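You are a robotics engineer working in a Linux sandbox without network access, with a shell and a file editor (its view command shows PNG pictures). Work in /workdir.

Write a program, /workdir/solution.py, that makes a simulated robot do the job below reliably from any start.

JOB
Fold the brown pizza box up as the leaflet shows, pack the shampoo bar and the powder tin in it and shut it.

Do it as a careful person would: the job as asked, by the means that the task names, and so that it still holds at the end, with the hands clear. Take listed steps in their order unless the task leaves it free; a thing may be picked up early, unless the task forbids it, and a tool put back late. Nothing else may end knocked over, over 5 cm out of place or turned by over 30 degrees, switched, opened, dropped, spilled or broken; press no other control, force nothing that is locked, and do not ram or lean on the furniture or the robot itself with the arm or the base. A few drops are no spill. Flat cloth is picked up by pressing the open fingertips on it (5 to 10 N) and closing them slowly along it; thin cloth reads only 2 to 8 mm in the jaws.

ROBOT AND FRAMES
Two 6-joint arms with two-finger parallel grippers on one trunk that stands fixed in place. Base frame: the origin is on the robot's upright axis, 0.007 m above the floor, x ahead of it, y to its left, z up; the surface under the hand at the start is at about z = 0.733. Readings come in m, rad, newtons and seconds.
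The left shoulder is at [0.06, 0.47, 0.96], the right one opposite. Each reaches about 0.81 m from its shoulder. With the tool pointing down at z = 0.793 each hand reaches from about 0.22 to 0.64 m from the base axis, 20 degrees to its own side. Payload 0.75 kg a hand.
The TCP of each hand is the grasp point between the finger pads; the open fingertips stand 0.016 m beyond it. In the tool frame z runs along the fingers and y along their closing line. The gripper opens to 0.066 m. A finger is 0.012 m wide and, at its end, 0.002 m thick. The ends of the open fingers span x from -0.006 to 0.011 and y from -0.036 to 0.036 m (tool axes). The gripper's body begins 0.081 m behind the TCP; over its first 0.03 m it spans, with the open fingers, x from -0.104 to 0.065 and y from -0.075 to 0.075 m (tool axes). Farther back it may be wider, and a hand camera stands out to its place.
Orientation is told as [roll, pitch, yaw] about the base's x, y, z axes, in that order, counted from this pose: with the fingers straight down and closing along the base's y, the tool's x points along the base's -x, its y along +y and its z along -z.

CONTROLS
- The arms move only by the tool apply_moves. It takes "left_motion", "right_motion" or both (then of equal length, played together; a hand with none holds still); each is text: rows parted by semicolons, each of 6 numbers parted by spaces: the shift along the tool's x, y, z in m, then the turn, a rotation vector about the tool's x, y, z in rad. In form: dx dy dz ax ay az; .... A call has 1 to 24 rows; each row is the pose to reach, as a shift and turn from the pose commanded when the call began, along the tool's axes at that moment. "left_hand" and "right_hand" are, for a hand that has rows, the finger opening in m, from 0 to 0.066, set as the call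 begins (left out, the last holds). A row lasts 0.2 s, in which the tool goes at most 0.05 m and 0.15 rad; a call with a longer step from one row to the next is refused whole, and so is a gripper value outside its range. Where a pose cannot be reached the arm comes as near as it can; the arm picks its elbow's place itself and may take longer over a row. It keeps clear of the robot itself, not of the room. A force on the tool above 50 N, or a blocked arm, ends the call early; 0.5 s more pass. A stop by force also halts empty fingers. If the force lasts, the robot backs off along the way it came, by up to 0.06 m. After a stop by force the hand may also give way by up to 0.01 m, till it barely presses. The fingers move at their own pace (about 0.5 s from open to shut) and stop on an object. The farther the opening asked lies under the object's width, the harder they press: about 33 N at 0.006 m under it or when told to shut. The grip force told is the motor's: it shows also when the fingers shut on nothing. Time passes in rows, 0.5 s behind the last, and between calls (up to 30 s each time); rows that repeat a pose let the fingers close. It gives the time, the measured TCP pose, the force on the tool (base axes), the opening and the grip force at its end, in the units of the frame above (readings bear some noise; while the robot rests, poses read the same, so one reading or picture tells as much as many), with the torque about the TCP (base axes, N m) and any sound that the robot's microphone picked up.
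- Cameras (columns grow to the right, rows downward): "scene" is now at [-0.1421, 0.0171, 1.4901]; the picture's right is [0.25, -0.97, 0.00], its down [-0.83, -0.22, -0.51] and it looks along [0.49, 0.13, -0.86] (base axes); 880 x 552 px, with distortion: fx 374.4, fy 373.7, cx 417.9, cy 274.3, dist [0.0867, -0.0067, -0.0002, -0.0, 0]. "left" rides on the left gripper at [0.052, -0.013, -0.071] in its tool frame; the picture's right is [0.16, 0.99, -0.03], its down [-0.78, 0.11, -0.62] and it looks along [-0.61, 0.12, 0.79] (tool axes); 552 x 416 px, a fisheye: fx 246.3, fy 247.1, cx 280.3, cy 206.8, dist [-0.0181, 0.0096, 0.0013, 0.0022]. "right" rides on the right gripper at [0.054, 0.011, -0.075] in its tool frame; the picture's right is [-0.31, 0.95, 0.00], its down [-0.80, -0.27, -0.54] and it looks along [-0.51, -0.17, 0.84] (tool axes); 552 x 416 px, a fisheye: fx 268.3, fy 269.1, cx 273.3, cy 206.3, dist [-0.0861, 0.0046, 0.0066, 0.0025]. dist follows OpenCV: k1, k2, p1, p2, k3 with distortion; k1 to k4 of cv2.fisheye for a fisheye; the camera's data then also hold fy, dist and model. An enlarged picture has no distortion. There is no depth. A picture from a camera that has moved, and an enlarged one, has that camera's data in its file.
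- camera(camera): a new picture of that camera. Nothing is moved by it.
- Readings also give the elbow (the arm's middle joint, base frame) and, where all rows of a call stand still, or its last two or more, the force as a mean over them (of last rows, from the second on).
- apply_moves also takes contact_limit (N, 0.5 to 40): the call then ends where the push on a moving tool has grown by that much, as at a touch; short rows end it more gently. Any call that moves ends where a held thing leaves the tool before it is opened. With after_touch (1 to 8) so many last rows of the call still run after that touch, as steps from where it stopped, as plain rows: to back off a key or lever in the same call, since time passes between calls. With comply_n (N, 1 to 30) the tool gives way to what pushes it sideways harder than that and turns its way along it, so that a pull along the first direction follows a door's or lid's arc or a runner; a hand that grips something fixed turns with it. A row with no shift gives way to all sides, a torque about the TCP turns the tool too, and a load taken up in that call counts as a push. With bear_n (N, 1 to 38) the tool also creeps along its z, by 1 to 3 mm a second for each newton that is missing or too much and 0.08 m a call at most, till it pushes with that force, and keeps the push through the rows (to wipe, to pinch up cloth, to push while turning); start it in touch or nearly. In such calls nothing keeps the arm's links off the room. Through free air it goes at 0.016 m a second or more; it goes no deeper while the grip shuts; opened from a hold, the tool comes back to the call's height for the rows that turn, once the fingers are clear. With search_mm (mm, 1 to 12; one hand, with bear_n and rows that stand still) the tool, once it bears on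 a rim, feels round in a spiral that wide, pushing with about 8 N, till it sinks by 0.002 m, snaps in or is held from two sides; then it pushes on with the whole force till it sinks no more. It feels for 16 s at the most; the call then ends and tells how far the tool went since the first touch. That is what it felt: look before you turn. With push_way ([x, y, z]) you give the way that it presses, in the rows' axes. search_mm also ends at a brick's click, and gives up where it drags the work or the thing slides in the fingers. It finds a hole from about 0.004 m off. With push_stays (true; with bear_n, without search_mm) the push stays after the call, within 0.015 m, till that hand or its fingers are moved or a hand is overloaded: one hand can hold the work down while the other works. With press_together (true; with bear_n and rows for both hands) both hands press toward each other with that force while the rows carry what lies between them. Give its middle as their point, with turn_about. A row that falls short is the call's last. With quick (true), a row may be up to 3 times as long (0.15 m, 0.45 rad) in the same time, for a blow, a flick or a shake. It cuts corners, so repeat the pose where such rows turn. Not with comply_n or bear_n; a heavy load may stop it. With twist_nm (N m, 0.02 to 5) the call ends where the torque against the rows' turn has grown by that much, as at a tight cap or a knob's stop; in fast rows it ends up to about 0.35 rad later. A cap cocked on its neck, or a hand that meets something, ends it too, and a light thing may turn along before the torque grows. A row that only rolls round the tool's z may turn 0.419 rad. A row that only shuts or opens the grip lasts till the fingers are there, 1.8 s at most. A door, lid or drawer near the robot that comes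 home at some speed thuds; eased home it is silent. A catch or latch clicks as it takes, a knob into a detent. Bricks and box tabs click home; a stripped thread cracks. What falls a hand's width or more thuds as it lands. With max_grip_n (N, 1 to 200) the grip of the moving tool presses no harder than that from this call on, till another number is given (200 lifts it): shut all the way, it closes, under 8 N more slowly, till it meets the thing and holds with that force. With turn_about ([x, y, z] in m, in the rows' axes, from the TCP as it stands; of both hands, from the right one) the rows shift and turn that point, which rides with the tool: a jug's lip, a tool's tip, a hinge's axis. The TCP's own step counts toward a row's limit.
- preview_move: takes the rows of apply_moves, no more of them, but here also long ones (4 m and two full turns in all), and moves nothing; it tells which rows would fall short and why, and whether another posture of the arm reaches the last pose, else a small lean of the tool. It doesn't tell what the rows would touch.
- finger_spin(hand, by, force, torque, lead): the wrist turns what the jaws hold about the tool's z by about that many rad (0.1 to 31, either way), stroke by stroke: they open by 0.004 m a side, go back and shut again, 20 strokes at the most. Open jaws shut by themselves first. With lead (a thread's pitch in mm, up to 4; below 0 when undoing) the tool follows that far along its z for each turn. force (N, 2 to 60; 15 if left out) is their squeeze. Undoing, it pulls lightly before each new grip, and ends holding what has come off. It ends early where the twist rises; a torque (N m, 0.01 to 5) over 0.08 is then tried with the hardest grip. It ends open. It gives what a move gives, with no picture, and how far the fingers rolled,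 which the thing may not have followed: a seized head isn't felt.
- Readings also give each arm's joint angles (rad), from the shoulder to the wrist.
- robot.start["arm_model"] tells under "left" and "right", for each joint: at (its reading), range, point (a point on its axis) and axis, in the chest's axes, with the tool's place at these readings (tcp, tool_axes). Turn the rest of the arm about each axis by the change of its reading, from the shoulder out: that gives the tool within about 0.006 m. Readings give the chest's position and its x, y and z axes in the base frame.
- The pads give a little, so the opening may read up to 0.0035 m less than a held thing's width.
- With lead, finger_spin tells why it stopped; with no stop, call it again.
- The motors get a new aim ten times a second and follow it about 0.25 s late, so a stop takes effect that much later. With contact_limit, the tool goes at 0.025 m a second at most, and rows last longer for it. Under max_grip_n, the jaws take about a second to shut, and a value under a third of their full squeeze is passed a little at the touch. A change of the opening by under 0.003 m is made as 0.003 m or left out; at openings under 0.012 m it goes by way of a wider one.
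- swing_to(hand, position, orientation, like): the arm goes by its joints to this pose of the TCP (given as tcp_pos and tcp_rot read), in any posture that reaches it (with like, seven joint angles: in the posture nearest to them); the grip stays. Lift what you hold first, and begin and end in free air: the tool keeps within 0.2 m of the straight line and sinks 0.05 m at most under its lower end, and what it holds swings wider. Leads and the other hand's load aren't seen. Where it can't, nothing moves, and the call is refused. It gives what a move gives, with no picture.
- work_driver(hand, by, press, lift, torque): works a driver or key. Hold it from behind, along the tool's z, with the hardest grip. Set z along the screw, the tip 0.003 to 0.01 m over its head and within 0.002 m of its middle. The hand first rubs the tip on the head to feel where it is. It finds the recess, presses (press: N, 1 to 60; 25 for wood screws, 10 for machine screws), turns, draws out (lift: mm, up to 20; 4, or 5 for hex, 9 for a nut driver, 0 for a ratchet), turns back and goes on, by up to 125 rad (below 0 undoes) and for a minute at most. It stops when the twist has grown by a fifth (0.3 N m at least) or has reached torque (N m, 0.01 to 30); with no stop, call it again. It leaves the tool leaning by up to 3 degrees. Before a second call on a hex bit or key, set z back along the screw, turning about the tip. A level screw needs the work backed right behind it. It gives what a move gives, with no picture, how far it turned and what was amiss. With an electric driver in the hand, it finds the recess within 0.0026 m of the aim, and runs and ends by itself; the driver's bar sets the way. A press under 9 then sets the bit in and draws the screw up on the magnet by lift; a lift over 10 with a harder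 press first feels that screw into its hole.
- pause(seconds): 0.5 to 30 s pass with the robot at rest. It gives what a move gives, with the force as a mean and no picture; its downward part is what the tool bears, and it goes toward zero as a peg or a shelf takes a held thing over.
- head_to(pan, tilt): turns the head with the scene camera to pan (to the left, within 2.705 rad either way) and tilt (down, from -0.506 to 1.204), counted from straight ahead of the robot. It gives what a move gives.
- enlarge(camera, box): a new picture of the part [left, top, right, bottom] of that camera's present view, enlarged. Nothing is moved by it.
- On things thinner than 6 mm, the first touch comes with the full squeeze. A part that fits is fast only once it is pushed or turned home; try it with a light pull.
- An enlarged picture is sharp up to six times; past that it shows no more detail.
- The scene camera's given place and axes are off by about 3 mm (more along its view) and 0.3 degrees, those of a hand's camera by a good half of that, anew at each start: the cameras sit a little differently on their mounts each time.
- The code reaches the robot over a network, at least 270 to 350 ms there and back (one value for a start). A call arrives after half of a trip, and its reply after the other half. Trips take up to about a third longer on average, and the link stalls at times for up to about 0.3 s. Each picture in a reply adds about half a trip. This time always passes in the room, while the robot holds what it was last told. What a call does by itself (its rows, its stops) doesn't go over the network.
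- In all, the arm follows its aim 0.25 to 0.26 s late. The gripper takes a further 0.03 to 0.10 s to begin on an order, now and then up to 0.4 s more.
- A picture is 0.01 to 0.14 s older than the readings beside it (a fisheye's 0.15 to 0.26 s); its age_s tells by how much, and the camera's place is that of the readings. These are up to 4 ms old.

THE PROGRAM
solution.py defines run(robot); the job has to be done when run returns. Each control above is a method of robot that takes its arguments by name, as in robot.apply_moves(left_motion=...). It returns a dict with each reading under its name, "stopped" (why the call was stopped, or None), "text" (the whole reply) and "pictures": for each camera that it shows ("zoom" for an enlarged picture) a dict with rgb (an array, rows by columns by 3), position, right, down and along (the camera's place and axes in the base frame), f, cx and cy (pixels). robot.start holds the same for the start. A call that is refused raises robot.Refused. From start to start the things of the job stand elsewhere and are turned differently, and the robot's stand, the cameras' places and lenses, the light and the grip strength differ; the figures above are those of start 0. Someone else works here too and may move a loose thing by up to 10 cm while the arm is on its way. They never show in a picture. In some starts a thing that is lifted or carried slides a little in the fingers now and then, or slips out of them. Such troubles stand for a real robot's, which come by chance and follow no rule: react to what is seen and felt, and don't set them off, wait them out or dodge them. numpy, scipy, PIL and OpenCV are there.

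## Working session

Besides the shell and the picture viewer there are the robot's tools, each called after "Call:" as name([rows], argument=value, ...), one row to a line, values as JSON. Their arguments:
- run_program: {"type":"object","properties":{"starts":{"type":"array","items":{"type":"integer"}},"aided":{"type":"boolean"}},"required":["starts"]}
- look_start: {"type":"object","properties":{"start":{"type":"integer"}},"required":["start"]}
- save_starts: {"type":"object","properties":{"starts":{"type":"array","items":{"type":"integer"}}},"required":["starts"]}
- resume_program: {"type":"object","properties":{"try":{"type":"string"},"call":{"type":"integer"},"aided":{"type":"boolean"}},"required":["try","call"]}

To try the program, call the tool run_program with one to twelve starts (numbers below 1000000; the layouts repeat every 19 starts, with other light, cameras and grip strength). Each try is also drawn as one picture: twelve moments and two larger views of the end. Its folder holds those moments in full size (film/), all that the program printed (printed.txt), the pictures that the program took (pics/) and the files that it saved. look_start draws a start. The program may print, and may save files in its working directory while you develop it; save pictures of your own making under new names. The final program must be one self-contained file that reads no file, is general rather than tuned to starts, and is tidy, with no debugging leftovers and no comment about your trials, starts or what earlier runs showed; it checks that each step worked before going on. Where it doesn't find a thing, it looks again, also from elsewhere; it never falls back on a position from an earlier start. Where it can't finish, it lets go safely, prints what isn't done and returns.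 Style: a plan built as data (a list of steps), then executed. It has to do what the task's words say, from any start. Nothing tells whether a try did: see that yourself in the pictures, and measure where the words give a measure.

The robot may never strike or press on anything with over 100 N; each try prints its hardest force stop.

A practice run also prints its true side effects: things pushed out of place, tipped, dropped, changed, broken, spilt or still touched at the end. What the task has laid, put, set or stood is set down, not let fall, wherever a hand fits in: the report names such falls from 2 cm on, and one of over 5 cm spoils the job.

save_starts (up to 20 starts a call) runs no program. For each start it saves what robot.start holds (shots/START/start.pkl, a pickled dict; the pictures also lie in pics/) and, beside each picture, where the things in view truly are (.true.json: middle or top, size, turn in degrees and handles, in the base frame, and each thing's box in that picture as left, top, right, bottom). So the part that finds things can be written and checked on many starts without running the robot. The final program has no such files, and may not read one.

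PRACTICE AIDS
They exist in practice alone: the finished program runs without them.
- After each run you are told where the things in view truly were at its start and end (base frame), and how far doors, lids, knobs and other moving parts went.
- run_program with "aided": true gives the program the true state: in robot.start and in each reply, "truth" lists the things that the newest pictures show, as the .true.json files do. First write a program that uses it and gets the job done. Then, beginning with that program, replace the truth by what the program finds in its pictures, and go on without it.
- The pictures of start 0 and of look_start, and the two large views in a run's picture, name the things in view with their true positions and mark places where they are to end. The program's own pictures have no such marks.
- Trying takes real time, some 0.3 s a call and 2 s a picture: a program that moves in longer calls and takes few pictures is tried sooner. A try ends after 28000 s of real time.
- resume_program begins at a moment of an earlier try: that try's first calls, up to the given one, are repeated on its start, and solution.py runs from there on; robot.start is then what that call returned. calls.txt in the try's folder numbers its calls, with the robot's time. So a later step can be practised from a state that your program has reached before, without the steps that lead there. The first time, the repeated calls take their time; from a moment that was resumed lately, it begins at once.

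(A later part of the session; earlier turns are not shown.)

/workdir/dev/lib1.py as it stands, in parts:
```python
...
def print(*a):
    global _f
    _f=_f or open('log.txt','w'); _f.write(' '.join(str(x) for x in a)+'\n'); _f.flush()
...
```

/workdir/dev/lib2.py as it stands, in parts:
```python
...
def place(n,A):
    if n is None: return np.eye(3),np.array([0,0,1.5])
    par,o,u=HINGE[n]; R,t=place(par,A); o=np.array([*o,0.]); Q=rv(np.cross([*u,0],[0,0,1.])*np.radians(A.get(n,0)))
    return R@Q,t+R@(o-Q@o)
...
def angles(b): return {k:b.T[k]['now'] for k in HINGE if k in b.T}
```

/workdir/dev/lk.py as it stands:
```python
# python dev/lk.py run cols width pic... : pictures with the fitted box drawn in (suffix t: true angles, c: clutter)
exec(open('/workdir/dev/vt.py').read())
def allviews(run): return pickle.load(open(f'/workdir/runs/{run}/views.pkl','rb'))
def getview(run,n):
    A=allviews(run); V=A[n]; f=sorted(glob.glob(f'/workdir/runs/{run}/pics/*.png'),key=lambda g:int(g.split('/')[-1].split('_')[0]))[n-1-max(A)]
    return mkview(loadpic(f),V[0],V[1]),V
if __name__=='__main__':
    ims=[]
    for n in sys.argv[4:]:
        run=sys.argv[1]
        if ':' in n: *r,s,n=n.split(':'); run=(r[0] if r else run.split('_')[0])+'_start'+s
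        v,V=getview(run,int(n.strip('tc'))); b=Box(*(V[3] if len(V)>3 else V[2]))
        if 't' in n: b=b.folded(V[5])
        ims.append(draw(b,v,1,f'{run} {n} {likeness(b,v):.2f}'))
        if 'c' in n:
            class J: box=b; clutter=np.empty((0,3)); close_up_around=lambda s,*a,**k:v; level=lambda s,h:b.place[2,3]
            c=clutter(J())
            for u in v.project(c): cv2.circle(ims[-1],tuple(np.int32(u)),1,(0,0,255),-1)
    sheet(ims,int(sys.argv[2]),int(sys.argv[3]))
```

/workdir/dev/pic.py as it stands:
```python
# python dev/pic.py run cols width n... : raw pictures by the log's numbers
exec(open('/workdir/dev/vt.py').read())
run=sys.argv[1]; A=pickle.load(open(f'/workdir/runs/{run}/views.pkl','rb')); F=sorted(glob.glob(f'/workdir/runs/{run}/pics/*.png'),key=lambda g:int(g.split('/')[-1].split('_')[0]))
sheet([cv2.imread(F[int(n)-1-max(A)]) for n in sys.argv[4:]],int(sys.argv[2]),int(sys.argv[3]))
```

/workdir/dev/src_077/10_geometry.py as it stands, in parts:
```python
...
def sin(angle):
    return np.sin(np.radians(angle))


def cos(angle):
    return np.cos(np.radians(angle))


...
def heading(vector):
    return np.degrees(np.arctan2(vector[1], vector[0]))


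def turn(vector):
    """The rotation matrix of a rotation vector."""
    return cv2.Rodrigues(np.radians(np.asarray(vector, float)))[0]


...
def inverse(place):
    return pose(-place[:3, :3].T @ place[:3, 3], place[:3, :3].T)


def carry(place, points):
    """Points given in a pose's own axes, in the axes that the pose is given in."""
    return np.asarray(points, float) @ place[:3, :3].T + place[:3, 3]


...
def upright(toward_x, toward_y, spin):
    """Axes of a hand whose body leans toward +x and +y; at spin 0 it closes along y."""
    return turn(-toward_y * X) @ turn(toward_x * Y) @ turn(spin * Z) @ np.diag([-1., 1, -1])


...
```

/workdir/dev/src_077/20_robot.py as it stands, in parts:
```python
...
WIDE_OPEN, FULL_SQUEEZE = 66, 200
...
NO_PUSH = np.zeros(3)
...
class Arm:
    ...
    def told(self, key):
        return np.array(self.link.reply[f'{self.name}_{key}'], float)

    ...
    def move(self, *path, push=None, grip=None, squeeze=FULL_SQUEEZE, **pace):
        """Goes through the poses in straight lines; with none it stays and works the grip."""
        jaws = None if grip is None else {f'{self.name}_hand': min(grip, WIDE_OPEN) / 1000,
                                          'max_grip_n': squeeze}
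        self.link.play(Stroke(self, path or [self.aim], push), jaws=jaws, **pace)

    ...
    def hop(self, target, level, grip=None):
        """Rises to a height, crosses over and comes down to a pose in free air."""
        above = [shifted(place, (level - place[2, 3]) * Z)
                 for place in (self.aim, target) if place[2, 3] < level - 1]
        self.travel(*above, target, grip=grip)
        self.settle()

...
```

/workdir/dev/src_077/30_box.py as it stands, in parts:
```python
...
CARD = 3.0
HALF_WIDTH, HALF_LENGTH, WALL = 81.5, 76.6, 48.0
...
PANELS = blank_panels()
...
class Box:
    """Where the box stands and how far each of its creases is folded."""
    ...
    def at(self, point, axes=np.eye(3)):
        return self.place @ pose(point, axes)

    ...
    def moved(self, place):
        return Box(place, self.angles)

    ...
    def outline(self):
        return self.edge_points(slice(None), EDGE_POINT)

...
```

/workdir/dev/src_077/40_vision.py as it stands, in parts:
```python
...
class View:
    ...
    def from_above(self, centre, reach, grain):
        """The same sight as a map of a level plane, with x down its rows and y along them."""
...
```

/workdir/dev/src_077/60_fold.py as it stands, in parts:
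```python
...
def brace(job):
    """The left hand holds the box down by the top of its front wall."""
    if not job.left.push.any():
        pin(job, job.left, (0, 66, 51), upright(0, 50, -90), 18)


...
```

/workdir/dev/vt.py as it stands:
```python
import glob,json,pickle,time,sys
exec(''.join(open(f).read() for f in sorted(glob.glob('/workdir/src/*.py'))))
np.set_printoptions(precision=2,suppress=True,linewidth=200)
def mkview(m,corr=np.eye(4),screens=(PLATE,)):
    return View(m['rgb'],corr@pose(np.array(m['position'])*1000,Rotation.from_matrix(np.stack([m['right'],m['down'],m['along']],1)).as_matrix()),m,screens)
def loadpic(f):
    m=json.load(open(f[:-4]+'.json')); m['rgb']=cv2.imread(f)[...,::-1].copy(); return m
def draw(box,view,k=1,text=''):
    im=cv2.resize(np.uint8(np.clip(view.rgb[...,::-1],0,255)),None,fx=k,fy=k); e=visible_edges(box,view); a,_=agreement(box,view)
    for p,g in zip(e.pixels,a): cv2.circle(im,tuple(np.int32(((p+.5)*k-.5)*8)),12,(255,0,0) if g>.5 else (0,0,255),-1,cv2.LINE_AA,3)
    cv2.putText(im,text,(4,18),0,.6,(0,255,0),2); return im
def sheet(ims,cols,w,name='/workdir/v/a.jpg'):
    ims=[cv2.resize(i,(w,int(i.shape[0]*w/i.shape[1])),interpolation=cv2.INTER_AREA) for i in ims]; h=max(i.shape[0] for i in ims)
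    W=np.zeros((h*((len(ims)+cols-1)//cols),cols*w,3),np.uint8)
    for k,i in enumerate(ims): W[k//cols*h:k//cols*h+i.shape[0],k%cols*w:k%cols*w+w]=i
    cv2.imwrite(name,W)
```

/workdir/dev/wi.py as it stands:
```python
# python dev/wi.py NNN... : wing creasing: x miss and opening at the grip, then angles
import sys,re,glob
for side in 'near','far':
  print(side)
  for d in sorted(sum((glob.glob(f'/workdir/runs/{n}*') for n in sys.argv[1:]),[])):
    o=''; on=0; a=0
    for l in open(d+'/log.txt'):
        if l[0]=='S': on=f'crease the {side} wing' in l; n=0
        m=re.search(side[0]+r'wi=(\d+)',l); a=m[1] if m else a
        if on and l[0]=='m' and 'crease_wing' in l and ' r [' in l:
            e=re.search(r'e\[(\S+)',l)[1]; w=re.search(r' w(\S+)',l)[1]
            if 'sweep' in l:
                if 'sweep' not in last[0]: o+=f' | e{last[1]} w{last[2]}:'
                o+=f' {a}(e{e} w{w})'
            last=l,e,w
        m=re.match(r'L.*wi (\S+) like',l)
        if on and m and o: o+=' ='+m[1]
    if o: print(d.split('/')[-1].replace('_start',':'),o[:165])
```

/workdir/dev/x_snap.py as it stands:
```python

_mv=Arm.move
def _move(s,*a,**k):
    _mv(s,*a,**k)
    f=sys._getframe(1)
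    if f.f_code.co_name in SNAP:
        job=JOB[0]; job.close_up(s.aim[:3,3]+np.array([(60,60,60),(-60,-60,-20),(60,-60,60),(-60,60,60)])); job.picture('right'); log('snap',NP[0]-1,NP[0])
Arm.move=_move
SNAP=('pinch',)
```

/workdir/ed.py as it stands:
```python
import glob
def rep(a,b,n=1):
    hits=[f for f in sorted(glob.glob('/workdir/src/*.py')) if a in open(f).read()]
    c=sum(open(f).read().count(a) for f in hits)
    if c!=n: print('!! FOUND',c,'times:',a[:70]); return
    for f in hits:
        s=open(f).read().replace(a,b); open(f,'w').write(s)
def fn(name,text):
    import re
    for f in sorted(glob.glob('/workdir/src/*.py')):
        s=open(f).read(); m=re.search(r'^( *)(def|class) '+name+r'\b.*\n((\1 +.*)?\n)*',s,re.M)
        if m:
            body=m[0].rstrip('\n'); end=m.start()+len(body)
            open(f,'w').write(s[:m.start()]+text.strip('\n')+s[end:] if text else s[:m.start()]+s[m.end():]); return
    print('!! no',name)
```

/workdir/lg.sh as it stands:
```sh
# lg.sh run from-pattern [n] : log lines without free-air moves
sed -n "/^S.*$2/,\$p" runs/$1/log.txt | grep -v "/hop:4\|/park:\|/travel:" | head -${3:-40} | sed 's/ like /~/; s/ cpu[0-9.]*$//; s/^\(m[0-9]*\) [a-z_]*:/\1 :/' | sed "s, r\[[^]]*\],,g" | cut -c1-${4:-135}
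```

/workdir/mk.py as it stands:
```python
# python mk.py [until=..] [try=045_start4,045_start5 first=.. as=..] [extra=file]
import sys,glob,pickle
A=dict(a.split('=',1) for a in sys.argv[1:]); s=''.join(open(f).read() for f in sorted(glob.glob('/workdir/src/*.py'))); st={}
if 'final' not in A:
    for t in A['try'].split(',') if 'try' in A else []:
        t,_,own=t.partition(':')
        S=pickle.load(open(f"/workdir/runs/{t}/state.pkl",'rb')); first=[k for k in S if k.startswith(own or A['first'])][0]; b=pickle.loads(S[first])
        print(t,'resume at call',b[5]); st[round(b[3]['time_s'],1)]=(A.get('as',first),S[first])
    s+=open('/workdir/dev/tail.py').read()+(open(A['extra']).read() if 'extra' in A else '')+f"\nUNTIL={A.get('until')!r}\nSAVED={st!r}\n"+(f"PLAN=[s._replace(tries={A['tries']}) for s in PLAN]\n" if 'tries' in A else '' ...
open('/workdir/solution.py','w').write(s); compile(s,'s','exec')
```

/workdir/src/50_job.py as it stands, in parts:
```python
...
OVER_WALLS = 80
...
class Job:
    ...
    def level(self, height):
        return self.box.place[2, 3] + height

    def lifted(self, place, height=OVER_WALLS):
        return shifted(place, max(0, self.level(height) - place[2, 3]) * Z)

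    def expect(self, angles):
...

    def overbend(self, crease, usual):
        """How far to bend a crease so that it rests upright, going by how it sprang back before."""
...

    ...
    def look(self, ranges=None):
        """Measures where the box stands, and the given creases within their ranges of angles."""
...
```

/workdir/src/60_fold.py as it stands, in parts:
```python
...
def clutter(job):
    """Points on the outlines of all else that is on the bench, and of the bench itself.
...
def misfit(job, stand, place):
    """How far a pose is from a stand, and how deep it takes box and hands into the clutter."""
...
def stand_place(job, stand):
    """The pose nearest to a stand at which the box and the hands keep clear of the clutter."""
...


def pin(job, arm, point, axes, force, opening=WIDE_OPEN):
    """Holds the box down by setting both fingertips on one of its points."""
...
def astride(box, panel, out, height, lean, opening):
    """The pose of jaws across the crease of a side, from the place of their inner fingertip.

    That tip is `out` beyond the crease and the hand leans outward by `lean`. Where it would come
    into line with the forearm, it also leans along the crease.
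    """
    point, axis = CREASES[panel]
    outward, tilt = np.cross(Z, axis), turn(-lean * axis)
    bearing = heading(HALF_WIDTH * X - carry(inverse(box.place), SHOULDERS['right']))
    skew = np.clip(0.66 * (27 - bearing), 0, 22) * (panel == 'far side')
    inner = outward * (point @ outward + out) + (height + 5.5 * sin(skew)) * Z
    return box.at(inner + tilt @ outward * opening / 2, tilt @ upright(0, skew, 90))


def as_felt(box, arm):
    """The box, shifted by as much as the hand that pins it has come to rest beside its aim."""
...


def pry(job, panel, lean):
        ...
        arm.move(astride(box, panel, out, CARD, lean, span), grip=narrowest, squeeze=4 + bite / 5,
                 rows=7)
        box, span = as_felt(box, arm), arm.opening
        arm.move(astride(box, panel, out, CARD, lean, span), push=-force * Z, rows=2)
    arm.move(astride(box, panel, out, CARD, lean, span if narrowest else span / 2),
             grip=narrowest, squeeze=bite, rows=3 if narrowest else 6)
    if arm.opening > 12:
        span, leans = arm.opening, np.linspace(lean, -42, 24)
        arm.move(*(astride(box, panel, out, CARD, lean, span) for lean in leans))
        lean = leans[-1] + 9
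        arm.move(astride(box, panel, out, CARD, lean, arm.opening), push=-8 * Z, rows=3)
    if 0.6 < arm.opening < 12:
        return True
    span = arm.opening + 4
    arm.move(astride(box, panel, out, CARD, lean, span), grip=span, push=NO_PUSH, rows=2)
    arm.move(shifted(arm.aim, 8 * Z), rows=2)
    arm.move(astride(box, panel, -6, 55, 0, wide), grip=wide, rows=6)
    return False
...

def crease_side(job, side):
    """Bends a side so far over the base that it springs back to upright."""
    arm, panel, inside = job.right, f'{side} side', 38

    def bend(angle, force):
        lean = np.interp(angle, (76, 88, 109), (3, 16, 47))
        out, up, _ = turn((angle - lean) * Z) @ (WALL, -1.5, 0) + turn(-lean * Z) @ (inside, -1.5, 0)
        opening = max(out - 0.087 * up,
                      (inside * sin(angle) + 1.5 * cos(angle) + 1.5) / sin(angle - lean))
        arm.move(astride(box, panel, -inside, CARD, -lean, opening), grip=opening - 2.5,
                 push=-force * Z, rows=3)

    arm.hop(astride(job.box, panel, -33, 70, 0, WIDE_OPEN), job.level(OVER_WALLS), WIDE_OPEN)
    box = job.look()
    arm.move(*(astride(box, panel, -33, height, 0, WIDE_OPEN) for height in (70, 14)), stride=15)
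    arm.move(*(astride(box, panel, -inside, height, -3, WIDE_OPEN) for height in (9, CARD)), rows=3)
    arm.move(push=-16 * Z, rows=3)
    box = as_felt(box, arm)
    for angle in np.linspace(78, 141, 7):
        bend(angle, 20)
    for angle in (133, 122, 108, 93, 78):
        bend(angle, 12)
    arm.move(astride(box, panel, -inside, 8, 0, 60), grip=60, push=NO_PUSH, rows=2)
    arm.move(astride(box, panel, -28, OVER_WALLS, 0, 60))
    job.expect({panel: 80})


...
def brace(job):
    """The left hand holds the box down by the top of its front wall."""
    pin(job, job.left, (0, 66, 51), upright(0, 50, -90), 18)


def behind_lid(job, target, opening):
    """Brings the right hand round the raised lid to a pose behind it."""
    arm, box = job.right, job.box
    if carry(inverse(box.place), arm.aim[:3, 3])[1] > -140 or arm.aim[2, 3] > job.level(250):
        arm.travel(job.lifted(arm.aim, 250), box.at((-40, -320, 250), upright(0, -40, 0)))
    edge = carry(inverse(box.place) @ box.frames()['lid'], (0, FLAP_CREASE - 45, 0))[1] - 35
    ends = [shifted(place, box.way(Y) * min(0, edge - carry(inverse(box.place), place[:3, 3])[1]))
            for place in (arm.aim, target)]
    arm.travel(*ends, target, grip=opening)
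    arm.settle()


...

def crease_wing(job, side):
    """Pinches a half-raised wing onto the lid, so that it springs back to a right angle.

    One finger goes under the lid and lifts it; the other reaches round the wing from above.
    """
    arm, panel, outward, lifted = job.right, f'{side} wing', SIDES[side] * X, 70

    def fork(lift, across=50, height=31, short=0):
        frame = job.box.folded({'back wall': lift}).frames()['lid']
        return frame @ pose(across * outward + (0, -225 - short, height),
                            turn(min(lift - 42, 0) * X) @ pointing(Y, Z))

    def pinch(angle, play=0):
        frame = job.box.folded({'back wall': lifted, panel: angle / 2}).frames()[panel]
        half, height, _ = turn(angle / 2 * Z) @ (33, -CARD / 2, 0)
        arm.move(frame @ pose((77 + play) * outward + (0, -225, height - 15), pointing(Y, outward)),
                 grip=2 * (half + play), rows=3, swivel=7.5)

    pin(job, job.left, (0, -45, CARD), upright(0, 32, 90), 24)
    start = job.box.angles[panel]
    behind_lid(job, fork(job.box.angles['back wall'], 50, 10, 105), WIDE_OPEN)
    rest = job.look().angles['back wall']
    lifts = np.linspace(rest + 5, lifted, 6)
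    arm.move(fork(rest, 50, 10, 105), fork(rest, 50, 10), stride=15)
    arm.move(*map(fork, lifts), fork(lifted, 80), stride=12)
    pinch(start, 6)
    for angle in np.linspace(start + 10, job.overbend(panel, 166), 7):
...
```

```bash
cd /workdir && sh lg.sh 081_start4 "crease the near" 50 | grep -v snap; python dev/pic.py 081_start4 4 380 6 10 14 20; python dev/wi.py 077 | cut -c1-260 | head -30
```

```text
S465 t923 crease the near wing | [381. -44. 746.] -176.0 top=94 fs=90 ns=90 ffe=90 nfe=90 fbe=84 nbe=84 fw=90 roll=90 bw=30 lid=1 nwi=5
L466 pic2 err[-0.2 -0.2  0.1] ~0.92
m467 :18/pin:6 l [-4.8 62.3 52.5] e[-4.7 -4.2 1.5] w66.0 F[1 0 -3] fs=90 ns=90 ffe=90 nfe=90 fbe=84 nbe=84 fw=89 roll=90 bw=30 nwi=53 f
m468 :18/pin:6 l [-4.2 61.5 80.1] e[-4.2 -5 0.1] w66.0 F[3 -4 -6]
m469 :18/pin:7 l [-3.6 -4.9 81.7] e[-3.6 40.1 53.7] w66.0 F[-5 7 2]
m470 :18/pin:7 l [-0.2 -48.1 29.1] e[-0.2 -3.1 1.1] w66.0 F[1 -1 3]
m471 :18/pin:7 l [-2.5 -46.8 27.9] e[-2.5 -1.8 -0.1] w66.0 F[-5 8 1]
L472 pic3 err[-0.1 -0.  -0. ] ~0.91
m473 :18/pin:9 l [-1.1 -46.9 2.7] e[-1.1 -1.9 -0.3] w66.0 F[-5 8 3]
m474 :18/pin:10 l [-1.9 -45.5 2.3] e[-1.9 -0.5 -0.7] w65.8 F[11 -14 21] box[380 -41 746 -177]
m475 :18/pin:13 l [-1.9 -45.4 3 ] e[-1.9 -0.4 0 ] w65.8 F[4 -4 24]
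m476 :20/behind_lid:8 r [-50.7 -290.2 139.2] e[-0.7 0.3 1.5] w66.0 F[5 -1 -3]
m477 :20/behind_lid:9 r [-51.9 -290.9 136.9] e[-1.9 -0.4 -0.8] w66.0 F[-5 0 1]
L478 pic4 err[-0.1 -0.1  0.4] ~0.91
m479 :23/_move:1 r [-50.8 -200.5 83.8] e[-0.8 -0.5 -0.7] w66.0 F[-6 -2 2]
m480 :24/_move:1 r [-78.2 -100.5 151.9] e[1.8 -2.6 0.3] w66.0 F[5 3 -1] fbe=88 nbe=88 bw=65 lid=6
m481 :25/pinch:3 r [-84.4 -123.1 142.3] e[-1.7 2 0.6] w66.0 F[2 5 -1] lid=10 nwi=30 flap=7
m484 :27/pinch:3 r [-84.4 -120.3 141.3] e[-8.3 5.4 -0.2] w58.5 F[-11 -4 4] bw=61 lid=15 nwi=37
m487 :27/pinch:3 r [-81.9 -117.1 141.5] e[-8.6 5.9 -1 ] w52.9 F[-10 -2 4] bw=60 lid=17 nwi=49 box[381 -41 746 -175]
m490 :27/pinch:3 r [-79.4 -116 141.1] e[-9.4 5.5 -1.9] w45.9 F[-11 -2 2] lid=19 nwi=55 flap=2 box[381 -41 746 -173]
m493 :27/pinch:3 r [-76.8 -115.9 141.6] e[-10.1 5.1 -1.6] w43.9 F[-11 -4 3] bw=57 nwi=65
m496 :27/pinch:3 r [-73.3 -116 141.8] e[-9.6 5.5 -1.2] w42.8 F[-10 -4 5] nwi=75
m499 :27/pinch:3 r [-69.8 -117.1 141.5] e[-8.6 5.8 -1.1] w41.7 F[-11 -3 2] nwi=84
m502 :27/pinch:3 r [-66.7 -118.6 141 ] e[-7.1 6.4 -0.8] w40.8 F[-6 0 3] bw=55 nwi=93
m505 :28/pinch:3 r [-72.1 -118.9 141.6] e[-8 2.4 -1.5] w42.6 F[1 3 0] bw=58 lid=16 nwi=74
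m508 :29/_move:1 r [-48.8 -100.8 148.4] e[1.2 -2.9 -3.2] w65.7 F[-3 -5 -1] bw=63 lid=10 nwi=53
m509 :30/_move:1 r [-48.5 -284.4 154.6] e[1.5 2.1 1.9] w65.5 F[0 1 -3] fbe=86 nbe=86 bw=38 lid=7
L510 pic23 err[-0.2 -0.5 -0.2] nwi 54/53~0.86
m511 :25/_run_code:23 r [-72.5 -280.7 158.1] e[1.7 1.4 2.2] w65.5 F[-1 1 -4]
m512 :25/_run_code:23 r [-72.5 -280.7 158.1] e[1.7 1.4 2.2] w65.5 F[0 1 -4]
m513 :25/_run_code:23 r [-75.3 -318.6 215.4] e[1.8 0.5 1 ] w65.5 F[-1 1 -2]
m514 :25/_run_code:23 r [-76.1 -318.6 216.1] e[1 0.5 1.7] w65.5 F[1 0 -4]
m515 :25/_run_code:23 r [-141.3 -441.1 279.8] e[1.4 1.1 1.5] w65.5 F[-1 -1 -3]
m516 :25/_run_code:23 r [-140.7 -441.8 276.4] e[2 0.4 -1.9] w65.5 F[-5 0 -4]
m517 :25/_run_code:23 l [-2 -47.7 4 ] e[2.4 -0.4 -2 ] w66.0 F[0 0 -3]
m518 :25/_run_code:23 l [-2.6 -48.3 4.6] e[1.8 -1 -1.4] w66.0 F[-1 0 -3]
m519 :25/_run_code:23 l [-1.4 -22.3 73.1] e[1.3 -1.4 -0.3] w66.0 F[6 -9 -4]
m520 :25/_run_code:23 l [-2.1 -21.5 195.9] e[0.6 -0.7 -4.1] w66.0 F[0 0 -4]
m521 :25/_run_code:23 l [-5.8 547.2 274.3] e[0.6 -1.3 -4 ] w66.0 F[-4 -1 -4]
m522 :25/_run_code:23 l [-4.9 547.2 271.5] e[1.4 -1.2 -6.7] w66.0 F[-4 1 -3]
S522 t1015 end | [382. -41. 746.] -172.0 top=94 fs=90 ns=90 ffe=90 nfe=90 fbe=86 nbe=86 fw=89 roll=90 bw=38 lid=7 nwi=53 flap=2 cpu 4
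near
077:1  | e2.2 w41.2: 56(e0.5 w41.4) 164(e2.8 w39.3) 90(e1.9 w40.3) =87/86
077:11  | e1.7 w38.4: 49(e-1.4 w29.4) 56(e-2 w29.4) 69(e-1.1 w29.6) 59(e-0.4 w29.4) =58/59 | e1.6 w38.4: 49(e-0.2 w29.6) 57(e-1.3 w29.6) 57(e-0.6 w29.6) 57(e-1.2 w29.6) =58
077:12  | e2.8 w45.6: 60(e3.6 w45.6) 118(e1.1 w40.3) 84(e16 w29.6) 81(e1.6 w29.6) =79/79 | e0.6 w41.0: 83(e1.2 w41.0) 120(e1 w40.3) 90(e16.7 w30.4) 90(e-0.4 w30.4) =90/89
077:16  | e2.9 w45.6: 56(e2.3 w43.9) 165(e2.3 w39.4) 91(e3.5 w40.5) =88/87
077:2  | e0 w42.0: 54(e-3.1 w38.6) 64(e-20 w29.9) 73(e-3.9 w30.3) 57(e0 w29.9) =58/57 | e0.3 w44.0: 52(e-1.3 w43.2) 162(e0.4 w39.3) 89(e-0.7 w40.3) =87/86
077:3  | e-0.3 w36.2: 42(e1.5 w28.6) 42(e-0.5 w28.4) 54(e-1.1 w28.4) 54(e0.5 w28.4) =53/54 =54/54 | e0.2 w44.8: 50(e-0.5 w43.2) 166(e2.7 w39.4) 93(e1 w40.4) =88/88
077:4  | e3.1 w43.3: 51(e-0.8 w38.7) 63(e-9.5 w30.1) 59(e-1.2 w30.1) 59(e-1.8 w30.1) =58/59 | e2.3 w42.0: 54(e1.2 w38.5) 61(e-9.1 w30.0) 61(e-1.7 w30.0) 54(e-0.9 w30.0) =5
077:6  | e0.4 w42.6: 59(e-0.1 w42.4) 167(e2.3 w39.5) 94(e0.6 w40.3) =89/89
077:7  | e2.2 w43.7: 60(e3.7 w43.7) 169(e1.5 w39.3) 96(e2 w40.5) =92/91
077:9  | e4.3 w43.3: 59(e2.7 w42.9) 167(e3.8 w39.1) 93(e2.7 w40.3) =90/90
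far
077:1  | e-0.8 w44.6: 59(e-0.7 w44.5) 170(e-1.4 w39.3) 98(e0.5 w40.5) =88/91
077:12  | e2.4 w42.6: 60(e2.9 w42.6) 171(e-0.3 w39.1) 98(e2.2 w40.3) =89/91
077:16  | e2.1 w42.8: 56(e4.2 w41.5) 167(e0.9 w39.4) 94(e5.1 w40.5) =86/89
077:2  | e1.5 w43.0: 57(e3.6 w41.8) 167(e-0.6 w39.3) 94(e3.2 w40.5) =86/89
077:3  | e0.5 w43.6: 59(e0.8 w43.6) 169(e-0.6 w39.2) 96(e1.3 w40.4) =89/91
077:6  | e0.2 w44.2: 60(e0.5 w43.9) 170(e-0.4 w39.3) 97(e0.7 w40.3) =89/90
077:7  | e0.5 w44.0: 60(e1.2 w44.0) 172(e0.6 w39.0) 99(e1.1 w40.5) =89/91
077:9  | e3.3 w41.4: 56(e6.3 w38.4) 66(e20.4 w31.5) 73(e1.3 w31.5) 73(e1 w31.2) =18/59 =58/59 | e4.4 w38.4: 57(e6.5 w29.6) 57(e-0.6 w29.6) 57(e0.8 w29.6) 57(e0.9 w29.6) =2
```

View /workdir/v/a.jpg

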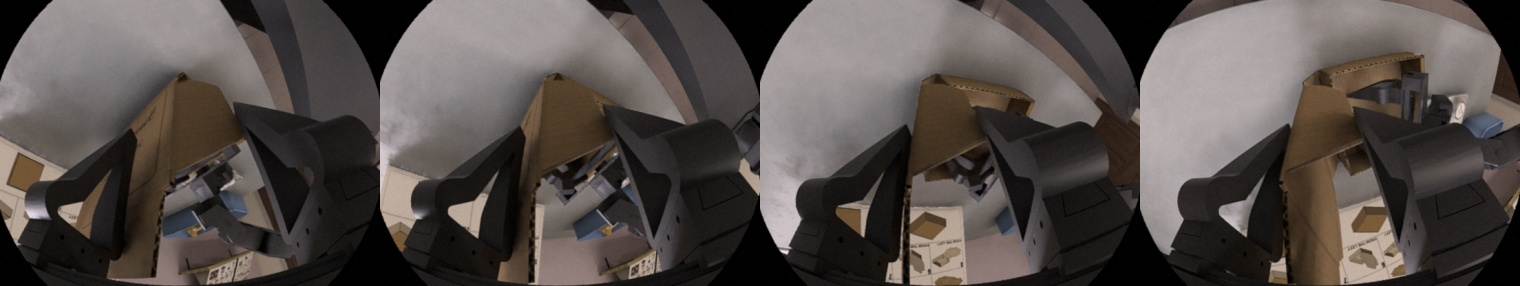

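```bash
cd /workdir && cat > /tmp/e3.py <<'EOF'
import sys; sys.path.insert(0,'/workdir')
from ed import *
rep('''    pin(job, job.left, (0, 66, 51), upright(0, 50, -90), 18)''','''    if not job.left.push.any():
        pin(job, job.left, (0, 66, 51), upright(0, 50, -90), 18)''')
rep('''* (panel == 'far side')''','''* panel.startswith('far')''')
fn('crease_side','''
def bend_over(arm, box, panel, angles, most_lean):
    """With its jaws astride a half-raised panel, the hand bends it through the given angles.

    One fingertip pins the card to the table beside the crease while the other does the bending.
    """
    width, inside, force = np.ptp(PANELS[panel].outline[:, 0]), 38, 16

    def bend(angle):
        lean = np.interp(angle, (76, 88, 109), (3, 16, most_lean))
        out, up, _ = turn((angle - lean) * Z) @ (width, -1.5, 0) + turn(-lean * Z) @ (inside, -1.5, 0)
        opening = max(out - 0.087 * up,
                      (inside * sin(angle) + 1.5 * cos(angle) + 1.5) / sin(angle - lean))
        arm.move(astride(box, panel, -inside, CARD, -lean, opening), grip=opening - 2.5,
                 push=-force * Z, rows=3)

    arm.move(*(astride(box, panel, -inside, height, -3, WIDE_OPEN) for height in (9, CARD)), rows=3)
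    arm.move(push=-force * Z, rows=3)
    box = as_felt(box, arm)
    for angle in angles:
        force = np.clip(force + 28 - np.linalg.norm(arm.told('contact_force')), 6, 20)
        bend(angle)
    force = min(force, 12)
    for angle in np.linspace(angles[-1] - 9, 78, 5):
        bend(angle)
    arm.move(astride(box, panel, -inside, 8, 0, 60), grip=60, push=NO_PUSH, rows=2)


def crease_side(job, side):
    """Bends a side so far over the base that it springs back to upright."""
    arm, panel = job.right, f'{side} side'
    arm.hop(astride(job.box, panel, -33, 70, 0, WIDE_OPEN), job.level(OVER_WALLS), WIDE_OPEN)
    box = job.look()
    arm.move(*(astride(box, panel, -33, height, 0, WIDE_OPEN) for height in (70, 14)), stride=15)
    bend_over(arm, box, panel, np.linspace(78, 141, 7), 47)
    arm.move(astride(box, panel, -28, OVER_WALLS, 0, 60))
    job.expect({panel: 80})
''')
fn('crease_wing','''
def crease_wing(job, side):
    """Presses the lid to the table and bends a wing so far that it springs back to upright."""
    arm, panel, radius = job.right, f'{side} wing', 130

    def under_hand(lift):
        return job.box.moved(job.box.at(-(HALF_LENGTH + radius * cos(lift)) * Y))

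    def over_lid(lift, height=12):
        return astride(under_hand(lift), panel, -31, radius * sin(lift) + height, 0, WIDE_OPEN)

    brace(job)
    arm.hop(over_lid(job.box.angles['back wall'], 70), job.level(215), WIDE_OPEN)
    lifts = np.linspace(job.look().angles['back wall'], 0, 5)
    arm.move(over_lid(lifts[0], 70), *map(over_lid, lifts), stride=15)
    bend_over(arm, under_hand(0), panel, np.linspace(76, job.overbend(panel, 162), 8), 30)
    arm.move(*map(over_lid, lifts[::-1]), job.lifted(over_lid(lifts[0]), 215), stride=20)
    job.expect({panel: 90})
''')
rep('''        arm.move(*(astride(box, panel, out, CARD, lean, span) for lean in leans))
''','''        arm.move(*(astride(box, panel, out, CARD, lean, span) for lean in leans),
                 push=-min(force, 14) * Z)
''')
rep('''    if carry(inverse(box.place), arm.aim[:3, 3])[1] > -140 or arm.aim[2, 3] > job.level(250):''','''    if carry(inverse(box.place), arm.aim[:3, 3])[1] > -140 or arm.aim[2, 3] > job.level(210):''')
EOF
python /tmp/e3.py; V=1 python dev/dry2.py "(394,-185,3),(362,-185,3),(372,-175,3),(378,-45,4),(368,-45,3)" "(379,-298,-10),(356,-298,0),(367,-212,-4),(368,-202,-4),(358,-197,-6),(646,-350,-21)" | grep "wing\|flap"; sed -i "s/^SNAP=.*/SNAP=('bend',)/" dev/x_snap.py; python mk.py try=079_start4 "first=crease the near wing" "until=see that" tries=1
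```

```text
   fold the near wing r.reach=4@14 (114, 67, 110) -64 162
   crease the near wing  (43, -193, 79) -71 24
   fold the far wing  (143, -299, 145) -86 13
   crease the far wing  (99, -168, 108) -73 15
   fold the flap  (30, -130, 142) -63 55
   fold the near wing  (107, -43, 110) -74 160
   crease the near wing  (43, -193, 79) -82 6
   fold the far wing r.easel=13@16 (143, -299, 145) -98 -1
   crease the far wing  (101, -158, 104) -87 48
   fold the flap  (30, -130, 142) -67 64
079_start4 resume at call 464
```

Call:
resume_program(try="079_start4", call=464, aided=true)

```text
start 4: the program ran to its end; ended at 1117 s after 97 calls; force stops 0; side effects: none; picture: runs/082_start4/film.png
truly, at the start (base frame, m): brown pizza box middle [0.344, -0.149, 0.746], turned 175.0 degrees; shampoo bar middle [0.433, 0.139, 0.759], turned 73.0 degrees; brown pizza box inside top [0.344, -0.151, 0.748], turned 175.0 degrees; powder tin middle [0.422, 0.228, 0.759], turned 35.0 degrees; brown pizza box right side middle [0.239, -0.14, 0.746], turned to -0.0 degrees (shut 90.0, open 0.0); brown pizza box front wall middle [0.353, -0.049, 0.746], turned to -0.0 degrees (shut 90.0, open 0.0); brown pizza box inner wall middle [0.358, 0.005, 0.746], turned to 0.0 degrees (shut 90.0, open 0.0); brown pizza box back wall middle [0.335, -0.25, 0.746], turned to -0.0 degrees (shut 90.0, open 0.0); brown pizza box right front ear middle [0.248, -0.038, 0.746], turned to -0.0 degrees (shut 90.0, open 0.0); brown pizza box wall top middle [0.356, -0.022, 0.746], turned to -0.0 degrees (shut 90.0, open 0.0); brown pizza box left side middle [0.449, -0.159, 0.746], turned to -0.0 degrees (shut 90.0, open 0.0); brown pizza box right back ear middle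 [0.23, -0.24, 0.746], turned to 0.0 degrees (shut 90.0, open 0.0); brown pizza box left front ear middle [0.458, -0.057, 0.746], turned to -0.0 degrees (shut 90.0, open 0.0); brown pizza box left back ear middle [0.44, -0.259, 0.746], turned to 0.0 degrees (shut 90.0, open 0.0); goods tray middle [0.444, 0.186, 0.751], turned 0.0 degrees; brown pizza box lid middle [0.326, -0.345, 0.746], turned to 0.0 degrees (shut 90.0, open 0.0)
truly, at the end (base frame, m): brown pizza box middle [0.361, -0.036, 0.746], turned 180.0 degrees; shampoo bar middle [0.433, 0.139, 0.759], turned 73.0 degrees; brown pizza box inside top [0.361, -0.038, 0.748], turned 180.0 degrees; powder tin middle [0.422, 0.228, 0.759], turned 35.0 degrees; brown pizza box lid flap middle [0.361, -0.323, 0.754], turned to -2.5 degrees (shut 90.0, open 0.0); brown pizza box right lid wing middle [0.282, -0.235, 0.769], turned to 86.0 degrees (shut 90.0, open 0.0); brown pizza box lid middle [0.361, -0.232, 0.751], turned to 0.1 degrees (shut 90.0, open 0.0); brown pizza box left lid wing middle [0.441, -0.235, 0.769], turned to 79.7 degrees (shut 90.0, open 0.0); laundry tub middle [0.637, 0.403, 0.786], turned -91.0 degrees; checked towel middle [0.653, 0.427, 0.777], its own corners [[0.564, 0.415, 0.75], [0.619, 0.329, 0.759], [0.772, 0.508, 0.829], [0.578, 0.393, 0.815]], 18% lying open; goods tray middle [0.444, 0.186, 0.751], turned 0.0 degrees
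truly, parts that move: brown pizza box right side turns from 90 (shut) to 0 (open) degrees: -0 at the start, -0 to 89.8 on the way, 89.8 at the end; brown pizza box front wall turns from 90 (shut) to 0 (open) degrees: -0 at the start, -0 to 90.3 on the way, 89.4 at the end; brown pizza box inner wall turns from 90 (shut) to 0 (open) degrees: 0 at the start, 0 to 84.9 on the way, 84.2 at the end; brown pizza box back wall turns from 90 (shut) to 0 (open) degrees: -0 at the start, -0.2 to 53.9 on the way, 2.2 at the end; brown pizza box right front ear turns from 90 (shut) to 0 (open) degrees: -0 at the start, -0 to 90.4 on the way, 89.6 at the end; brown pizza box wall top turns from 90 (shut) to 0 (open) degrees: -0 at the start, -0 to 94.9 on the way, 94.9 at the end; brown pizza box left side turns from 90 (shut) to 0 (open) degrees: -0 at the start, -0 to 89.8 on the way, 89.8 at the end; brown pizza box right back ear turns from 90 (shut) to 0 (open) degrees: 0 at the start, 0 to 87.1 on the way, 80.2 at the end
Trying to crease the far wing: the check did not pass.
Not done: crease the far wing; fold the flap; see that the front wall holds; pack the bar; pack the tin; crease the lid; shut the lid.
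```

```bash
cd /workdir && sh lg.sh 082_start4 "crease the near" 100 120 | grep -v "slide_box\|_run_code" | sed 's,/bend_over,,'
```

```text
S465 t923 crease the near wing | [381. -44. 746.] -176.0 top=94 fs=90 ns=90 ffe=90 nfe=90 fbe=84 nbe=84 fw=90 roll=90 bw
L466 pic2 err[-0.2 -0.2  0.1] ~0.92
m469 :11/hop:5 r [-80.7 -191.6 130.7] e[-1.7 -1.8 -3.3] w66.0 F[-3 -5 0]
L470 pic3 err[-0.2  0.9  0.2] ~0.89
m471 :13 r [-79.2 -205.5 15.8] e[-0.2 1.1 3.8] w66.0 F[0 1 2] fbe=81 nbe=80 bw=6
m472 :14:15 r [-71 -205.3 7.8] e[0.9 1.3 3.1] w66.0 F[-3 -2 2] bw=2
m473 :14:16 r [-72.8 -206.3 4.4] e[-0.9 0.3 -0.3] w65.8 F[1 2 12] bw=0 flap=0
m474 :14:20 r [-69.8 -207.1 4 ] e[-6 -0.9 -0.3] w45.1 F[-8 -4 20] nwi=70
m475 :14:20 r [-66.5 -207.3 8.6] e[-3.7 -1.1 -1.1] w43.8 F[-11 -7 23] nwi=83
m476 :14:20 r [-62.1 -207.5 10.2] e[-2.5 -1.3 -1.7] w38.1 F[-11 -8 25] nwi=97
m477 :14:20 r [-57 -207.5 9.9] e[-1.1 -1.2 -2.3] w31.6 F[-11 -8 23] nwi=111
m478 :14:20 r [-54.5 -207.3 8.9] e[-0.9 -1.1 -2 ] w26.8 F[-12 -8 26] nwi=121
m479 :14:20 r [-52.1 -207.3 8.3] e[-0.4 -1 -1.6] w23.6 F[-11 -8 25] nwi=132 box[382 -42 746 -175]
m480 :14:20 r [-50 -207.5 6.8] e[-0.5 -1.2 -1.8] w18.4 F[-11 -7 24] nwi=147
m481 :14:20 r [-47.4 -207.2 5.6] e[-0.6 -0.9 -1.4] w12.9 F[-11 -8 25] nwi=160
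m482 :14:23 r [-47.6 -207 7.2] e[1.2 -0.7 -0.9] w17.5 F[0 -1 6] nwi=150
m483 :14:23 r [-47.8 -206.5 9.3] e[4.4 -0.3 -0.8] w26.4 F[4 1 6] nwi=124 box[384 -41 746 -174]
m484 :14:23 r [-49.5 -206.3 10.4] e[5.7 -0.1 -1.4] w32.1 F[6 2 5] nwi=111
m485 :14:23 r [-54.3 -206.2 10.1] e[6.3 0 -1.2] w42.1 F[7 3 2] nwi=90
m486 :14:23 r [-64.3 -207.3 5.1] e[-0.4 -1.1 -0.1] w45.4 F[5 2 -2] nwi=86
m487 :14:24 r [-68.2 -205 12.6] e[1.7 1.2 4.6] w60.4 F[5 2 -3] bw=2 flap=-2
m488 :15 r [-79.2 -193.9 218.4] e[-0.2 -0.7 3.4] w60.4 F[1 0 -3]
L489 pic4 err[-0.4 -1.2  0.5] nwi 87/86~0.94
S489 t965 fold the far wing | [385. -40. 746.] -173.0 top=95 fs=90 ns=90 ffe=90 nfe=90 fbe=81 nbe=80 fw=90 roll=90 bw=2 
L496 pic5 err[-0.9 -1.   0.7] ~0.94
L498 pic7 err[-0.9 -1.   0.7] ~0.94
L501 pic8 err[-0.8 -1.1  0.6] ~0.92
L507 pic9 err[-0.1  1.3 -0.5] ~0.95
m508 :11/brace:3 l [-0.8 64.2 79.6] e[-0.8 -1.8 3.6] w66.0 F[-3 5 2]
m509 :11/brace:3 l [0.3 63.7 77 ] e[0.3 -2.3 1 ] w66.0 F[-2 3 3]
m510 :11/brace:3 l [0.1 64.9 74.8] e[0.1 -1.1 -1.2] w66.0 F[-5 5 3]
L511 pic10 err[-0.   1.1 -0.5] ~0.94
m512 :11/brace:3 l [0.2 65.3 52.9] e[0.2 -0.7 1.9] w66.0 F[-4 5 4]
m513 :11/brace:3 l [0.9 64.8 50.6] e[0.9 -1.2 -0.4] w66.0 F[0 -2 20]
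m514 :14/behind_lid:4 r [-43.1 -318.9 254.8] e[-3.1 1.1 4.8] w43.5 F[6 0 0]
m515 :14/behind_lid:8 r [107.8 -279.8 20 ] e[-1 2.7 7.1] w49.5 F[4 -1 -3]
m516 :14/behind_lid:9 r [108.6 -284 19.2] e[-0.1 -1.5 6.3] w49.0 F[-7 -3 7]
L517 pic11 err[-0.8  0.2 -0.4] ~0.94
m518 :16 r [113.9 -238.1 19.3] e[9.9 -10.3 10 ] w49.3 F[0 -8 8]
m519 :18/grip_card:2 r [101.2 -196.2 86.4] e[-2.8 0.7 -7 ] w2.1 F[3 0 -6] bw=20 lid=14 box[366 -39 752 -177]
m520 :19/sweep:1 r [102.8 -143.8 133.5] e[-1.2 -1.7 -4.5] w2.2 F[-5 -4 0] fbe=87 nbe=87 bw=53 lid=8 box[367 -39 750 -177
m521 :20/sweep:1 r [69.5 -122 143.9] e[0.9 -3.1 -5.4] w2.2 F[8 2 0] fwi=106 flap=-9
m522 :21/sweep:1 r [88.2 -217 35.6] e[-4.7 8 -3.3] w2.2 F[-6 1 5] fbe=81 nbe=80 bw=2 lid=2 fwi=53 flap=-5
m523 :22 r [89.1 -217.8 35.9] e[-3.8 7.3 -2.9] w34.2 F[-5 1 6] box[366 -39 748 -178]
m524 :23 r [97.4 -328.9 54.5] e[-1.1 4.4 -2.9] w34.2 F[-4 1 1]
L525 pic12 err[ 0.1 -1.8  0.8] fwi 50/53~0.89
S525 t1048 crease the far wing | [366. -38. 748.] -178.0 top=95 fs=90 ns=90 ffe=90 nfe=90 fbe=81 nbe=80 fw=89 roll=90 bw
L526 pic13 err[-0.1 -1.8  0.8] ~0.90
m529 :11/hop:5 r [75.7 -203.8 76.1] e[-3.3 2.5 -3.4] w66.0 F[-5 -2 0]
L530 pic14 err[ 0.2 -0.7  0.7] ~0.92
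m531 :13 r [78.3 -203.4 11.6] e[-0.7 3.2 -0.4] w66.0 F[1 1 2]
m532 :14:15 r [73.2 -207.5 5.3] e[1.3 -0.9 0.6] w66.0 F[1 -1 4] bw=0 flap=-3
m533 :14:16 r [71.8 -207.4 3.7] e[-0.2 -0.8 -1 ] w64.8 F[1 0 17] flap=0 box[365 -37 746 -178]
m534 :14:20 r [63.5 -207.5 3.2] e[0.7 -0.1 -1 ] w45.3 F[9 6 8] lid=0 fwi=72
m535 :14:20 r [58.9 -207.6 8.3] e[-2.8 -0.3 -1.3] w45.1 F[7 6 8] fwi=84
m536 :14:20 r [55.7 -207 11 ] e[-2.8 0.4 -0.9] w40.9 F[3 5 11] fwi=96
m537 :14:20 r [53 -207.9 11.2] e[-1.8 -0.5 -1 ] w33.4 F[3 1 9] fwi=108
m538 :14:20 r [51.9 -207.6 10.5] e[-0.8 -0.2 -0.4] w29.8 F[4 2 8] fwi=113
m539 :14:20 r [49.7 -207.9 9.3] e[-1 -0.5 -0.5] w25.3 F[5 1 8] fwi=122 box[363 -38 746 -179]
m540 :14:20 r [48.2 -207.7 7.9] e[-0.3 -0.3 -0.7] w19.6 F[5 1 8] fwi=138
m541 :14:20 r [47 -207.9 6.4] e[1.2 -0.5 -0.6] w14.3 F[5 2 12] fwi=151
m542 :14:23 r [49.1 -208.4 9.3] e[1.2 -1 1.1] w19.1 F[0 -1 1] fwi=130
m543 :14:23 r [50.3 -208.5 9.8] e[-0.9 -1.1 -0.3] w26.1 F[-1 -1 2] fwi=115
m544 :14:23 r [52.7 -208.3 11.3] e[-1.4 -0.9 -0.5] w32.7 F[-2 -2 4] fwi=105
m545 :14:23 r [56.7 -208.7 10.4] e[-2.8 -1.3 -0.9] w41.3 F[-6 -2 15] fwi=88
m546 :14:23 r [61 -209.2 3.9] e[-1.8 -1.8 -1.3] w46.2 F[-4 -1 14] fwi=80
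m547 :14:24 r [69.5 -207.7 7.8] e[0.6 -0.4 -0.2] w60.1 F[-6 -3 4] bw=2 flap=-2
m548 :15 r [80.8 -207.6 213.8] e[1.8 -1.1 -1.2] w60.1 F[0 0 -4]
L549 pic15 err[-0.6 -0.2  0.3] fwi 78/80~0.95
S561 t1117 end | [361. -36. 746.] 180.0 top=95 fs=90 ns=90 ffe=90 nfe=90 fbe=81 nbe=80 fw=89 roll=90 bw=2 fwi=80 nwi=86 
```

```bash
cd /workdir && cat dev/st2.py; grep -n "def from_above" -A14 src/40_vision.py; grep -n "def outlines" -B14 -A32 src/4*.py | cut -d- -f3- | head -70
```

```text
# stands chosen from each layout's first look
__name__='x'; exec(open('/workdir/dev/lk.py').read())
for s in range(19):
    run=[r for r in ('077','068','067') if glob.glob(f'/workdir/runs/{r}_start{s}/views.pkl')][0]+f'_start{s}'
    v,V=getview(run,24); b=Box(*V[2])
    class J: box=b; clutter=np.empty((0,3)); close_up_around=lambda s,*a,**k:v; level=lambda s,h:b.place[2,3]
    j=J(); j.clutter=clutter(j); o=''
    for st in (SIDE_STAND,EAR_STAND,ROLLING_STAND,WING_STAND,PACKING_STAND):
        p=stand_place(j,st); d=5*misfit(j,st._replace(tolerance=(1e9,)*3),p)**.5
        o+=f' ({p[0,3]:.0f},{p[1,3]:.0f},{heading(p[:,0]):.0f})d{d:.0f}'
    print(s,o)
66:    def from_above(self, centre, reach, grain):
67-        """The same sight as a map of a level plane, with x down its rows and y along them."""
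68-        counts = np.int32(np.array(reach) / grain)
69-        grid = np.mgrid[-counts[0]:counts[0] + 1, -counts[1]:counts[1] + 1, :1][..., 0]
70-        pixels = np.float32(self.project(centre + grain * np.moveaxis(grid, 0, -1)))
71-        drop = self.eye - centre
72-        smooth = blurred(self.rgb, 0.35 * grain * self.lens['f'] / np.linalg.norm(drop))
73-        rgb = cv2.remap(smooth, pixels, None, cv2.INTER_LINEAR, borderMode=cv2.BORDER_REPLICATE)
74-        row, column = counts + drop[:2] / grain
75-        lens = {'f': drop[2] / grain, 'cx': column, 'cy': row}
76-        return View(rgb, pose(self.eye, np.stack([Y, X, -Z], axis=1)), lens, self.screens)
77-
78-
79-def visible_edges(box, view):
80-    """The outline points at which a brown face ends against a dark cut or the background.
        ring = np.clip(1.3 - np.abs(np.abs(spokes) - radius), 0, 1)
        stencil = ring * np.exp(-2j * np.angle(spokes)) / ring.sum()
        _, roundness, _, (y, x) = cv2.minMaxLoc(fftconvolve(trend, stencil, mode='same').real)
        trials.append((roundness, x - reach[0], y - reach[1], 0))
    roundness, *offset = max(trials)
    return Thing(pose(middle + offset), np.array([59, 59])) if roundness > 0.62 else None


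def veiled(box, view, points, level):
    """Which points of a level plane show behind the box or right beside it."""
    card = cKDTree(view.onto_level(box.outline(), level))
    return (card.query(points)[0] < 14) | np.isfinite(box.first_hit(view.eye, points))


src/45_goods_vision.py:60:def outlines(box, view, middle, reach, height, grain):
    """Points of all long, sharp edges but the box's and the robot's, as if at one height."""
    light = map_of(view, middle, reach, height, grain).mean(axis=2)
    sharp = np.abs(blurred(light, 0.8) - blurred(light, 1.8)) > 0.02
    cells = np.argwhere(sharp)
    points = middle + np.insert(cells * grain - reach, 2, height, axis=1)
    foreign = ~veiled(box, view, points, middle[2] + height) & view.shows(points - 14 * X)
    sharp[tuple(cells.T)] = foreign
    _, labels, stats, _ = cv2.connectedComponentsWithStats(
        cv2.morphologyEx(np.uint8(sharp), cv2.MORPH_CLOSE, np.ones((3, 3))))
    return points[foreign & (stats[labels[tuple(cells.T)], cv2.CC_STAT_AREA] > 120)]


def find_tray(points, middle):
    """The rectangle of a tray's size around a place that takes in most of the outline points."""
    trials, marks = [], np.arange(-180, 181, 2)
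    gaps = marks - marks[:, None]
    for angle in range(0, 180, 2):
        local = (points - middle) @ turn(angle * Z)
        pairs = []
        for axis, (least, most) in enumerate(TRAY_SIZES):
            across = local[np.abs(local[:, 1 - axis]) < 60, axis]
            counts = np.sqrt(np.sum(np.abs(across - marks[:, None]) < 3, axis=1))
            fits = (least <= gaps) & (gaps <= most) & (marks > 20) & (marks[:, None] < -20)
            _, count, _, ends = cv2.minMaxLoc((counts + counts[:, None]) * fits)
            pairs.append((count, marks[list(ends)].mean(), np.ptp(marks[list(ends)])))
        counts, centre, size = np.transpose(pairs)
        trials.append((counts.sum(), Thing(pose(middle, turn(angle * Z)) @ pose((*centre, 0)), size)))
    return max(trials, key=lambda trial: trial[0])[1]
```

```bash
cd /workdir && cat > dev/st3.py <<'EOF'
# python dev/st3.py starts stands : plan views (x up, y left) with clutter and the blank at each stand
__name__='x'; exec(open('/workdir/dev/lk.py').read())
ims=[]; COL=[(255,0,0),(0,160,0),(255,0,255),(0,200,255),(0,0,0)]
for s in eval(sys.argv[1]+','):
    run=[r for r in ('077','068','067') if glob.glob(f'/workdir/runs/{r}_start{s}/views.pkl')][0]+f'_start{s}'
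    v,V=getview(run,24); b=Box(*V[2])
    class J: box=b; clutter=np.empty((0,3)); close_up_around=lambda s,*a,**k:v; level=lambda s,h:b.place[2,3]
    j=J(); j.clutter=clutter(j); c=np.array([420,-250,b.place[2,3]]); R=np.array([280,440]); o=''
    im=np.ascontiguousarray(np.uint8(np.clip(v.from_above(c,R,2).rgb[::-1,::-1,::-1],0,255))); P=lambda p:np.int32((R+c[:2]-np.atleast_2d(p)[:,:2])[:,::-1]/2)
    for u in P(j.clutter): cv2.circle(im,tuple(u),1,(0,0,255),-1)
    for n,col in zip(sys.argv[2].split(','),COL):
        st=globals()[n+'_STAND']; p=stand_place(j,st); d=5*misfit(j,st._replace(tolerance=(1e9,)*3),p)**.5
        o+=f' ({p[0,3]:.0f},{p[1,3]:.0f},{heading(p[:,0]):.0f})d{d:.0f}'
        for k,pan in PANELS.items():
            if n in('SIDE','FLAT') or k in('base','lid','back wall','flap','far wing','near wing'): cv2.polylines(im,[P(carry(p,np.insert(pan.outline,2,0,axis=1)))],True,col,1)
    cv2.putText(im,str(s),(4,18),0,.6,(0,255,0),2); ims.append(im); print(s,o)
sheet(ims,min(len(ims),4 if len(ims)>6 else 3),440)
EOF
python dev/st3.py 1,3,8,9,16,18 SIDE,ROLLING,PACKING
```

```text
1  (414,-303,-20)d19 (372,-212,-7)d2 (363,-197,-9)d7
3  (371,-298,7)d9 (362,-169,-4)d3 (353,-150,-3)d13
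8  (400,-140,-2)d2 (392,-150,13)d9 (368,-54,3)d0
9  (393,-185,3)d0 (377,-162,6)d1 (368,-45,3)d0
16  (393,-185,3)d0 (372,-175,3)d0 (368,-45,3)d0
18  (393,-185,3)d0 (372,-175,3)d0 (368,-45,3)d0
```

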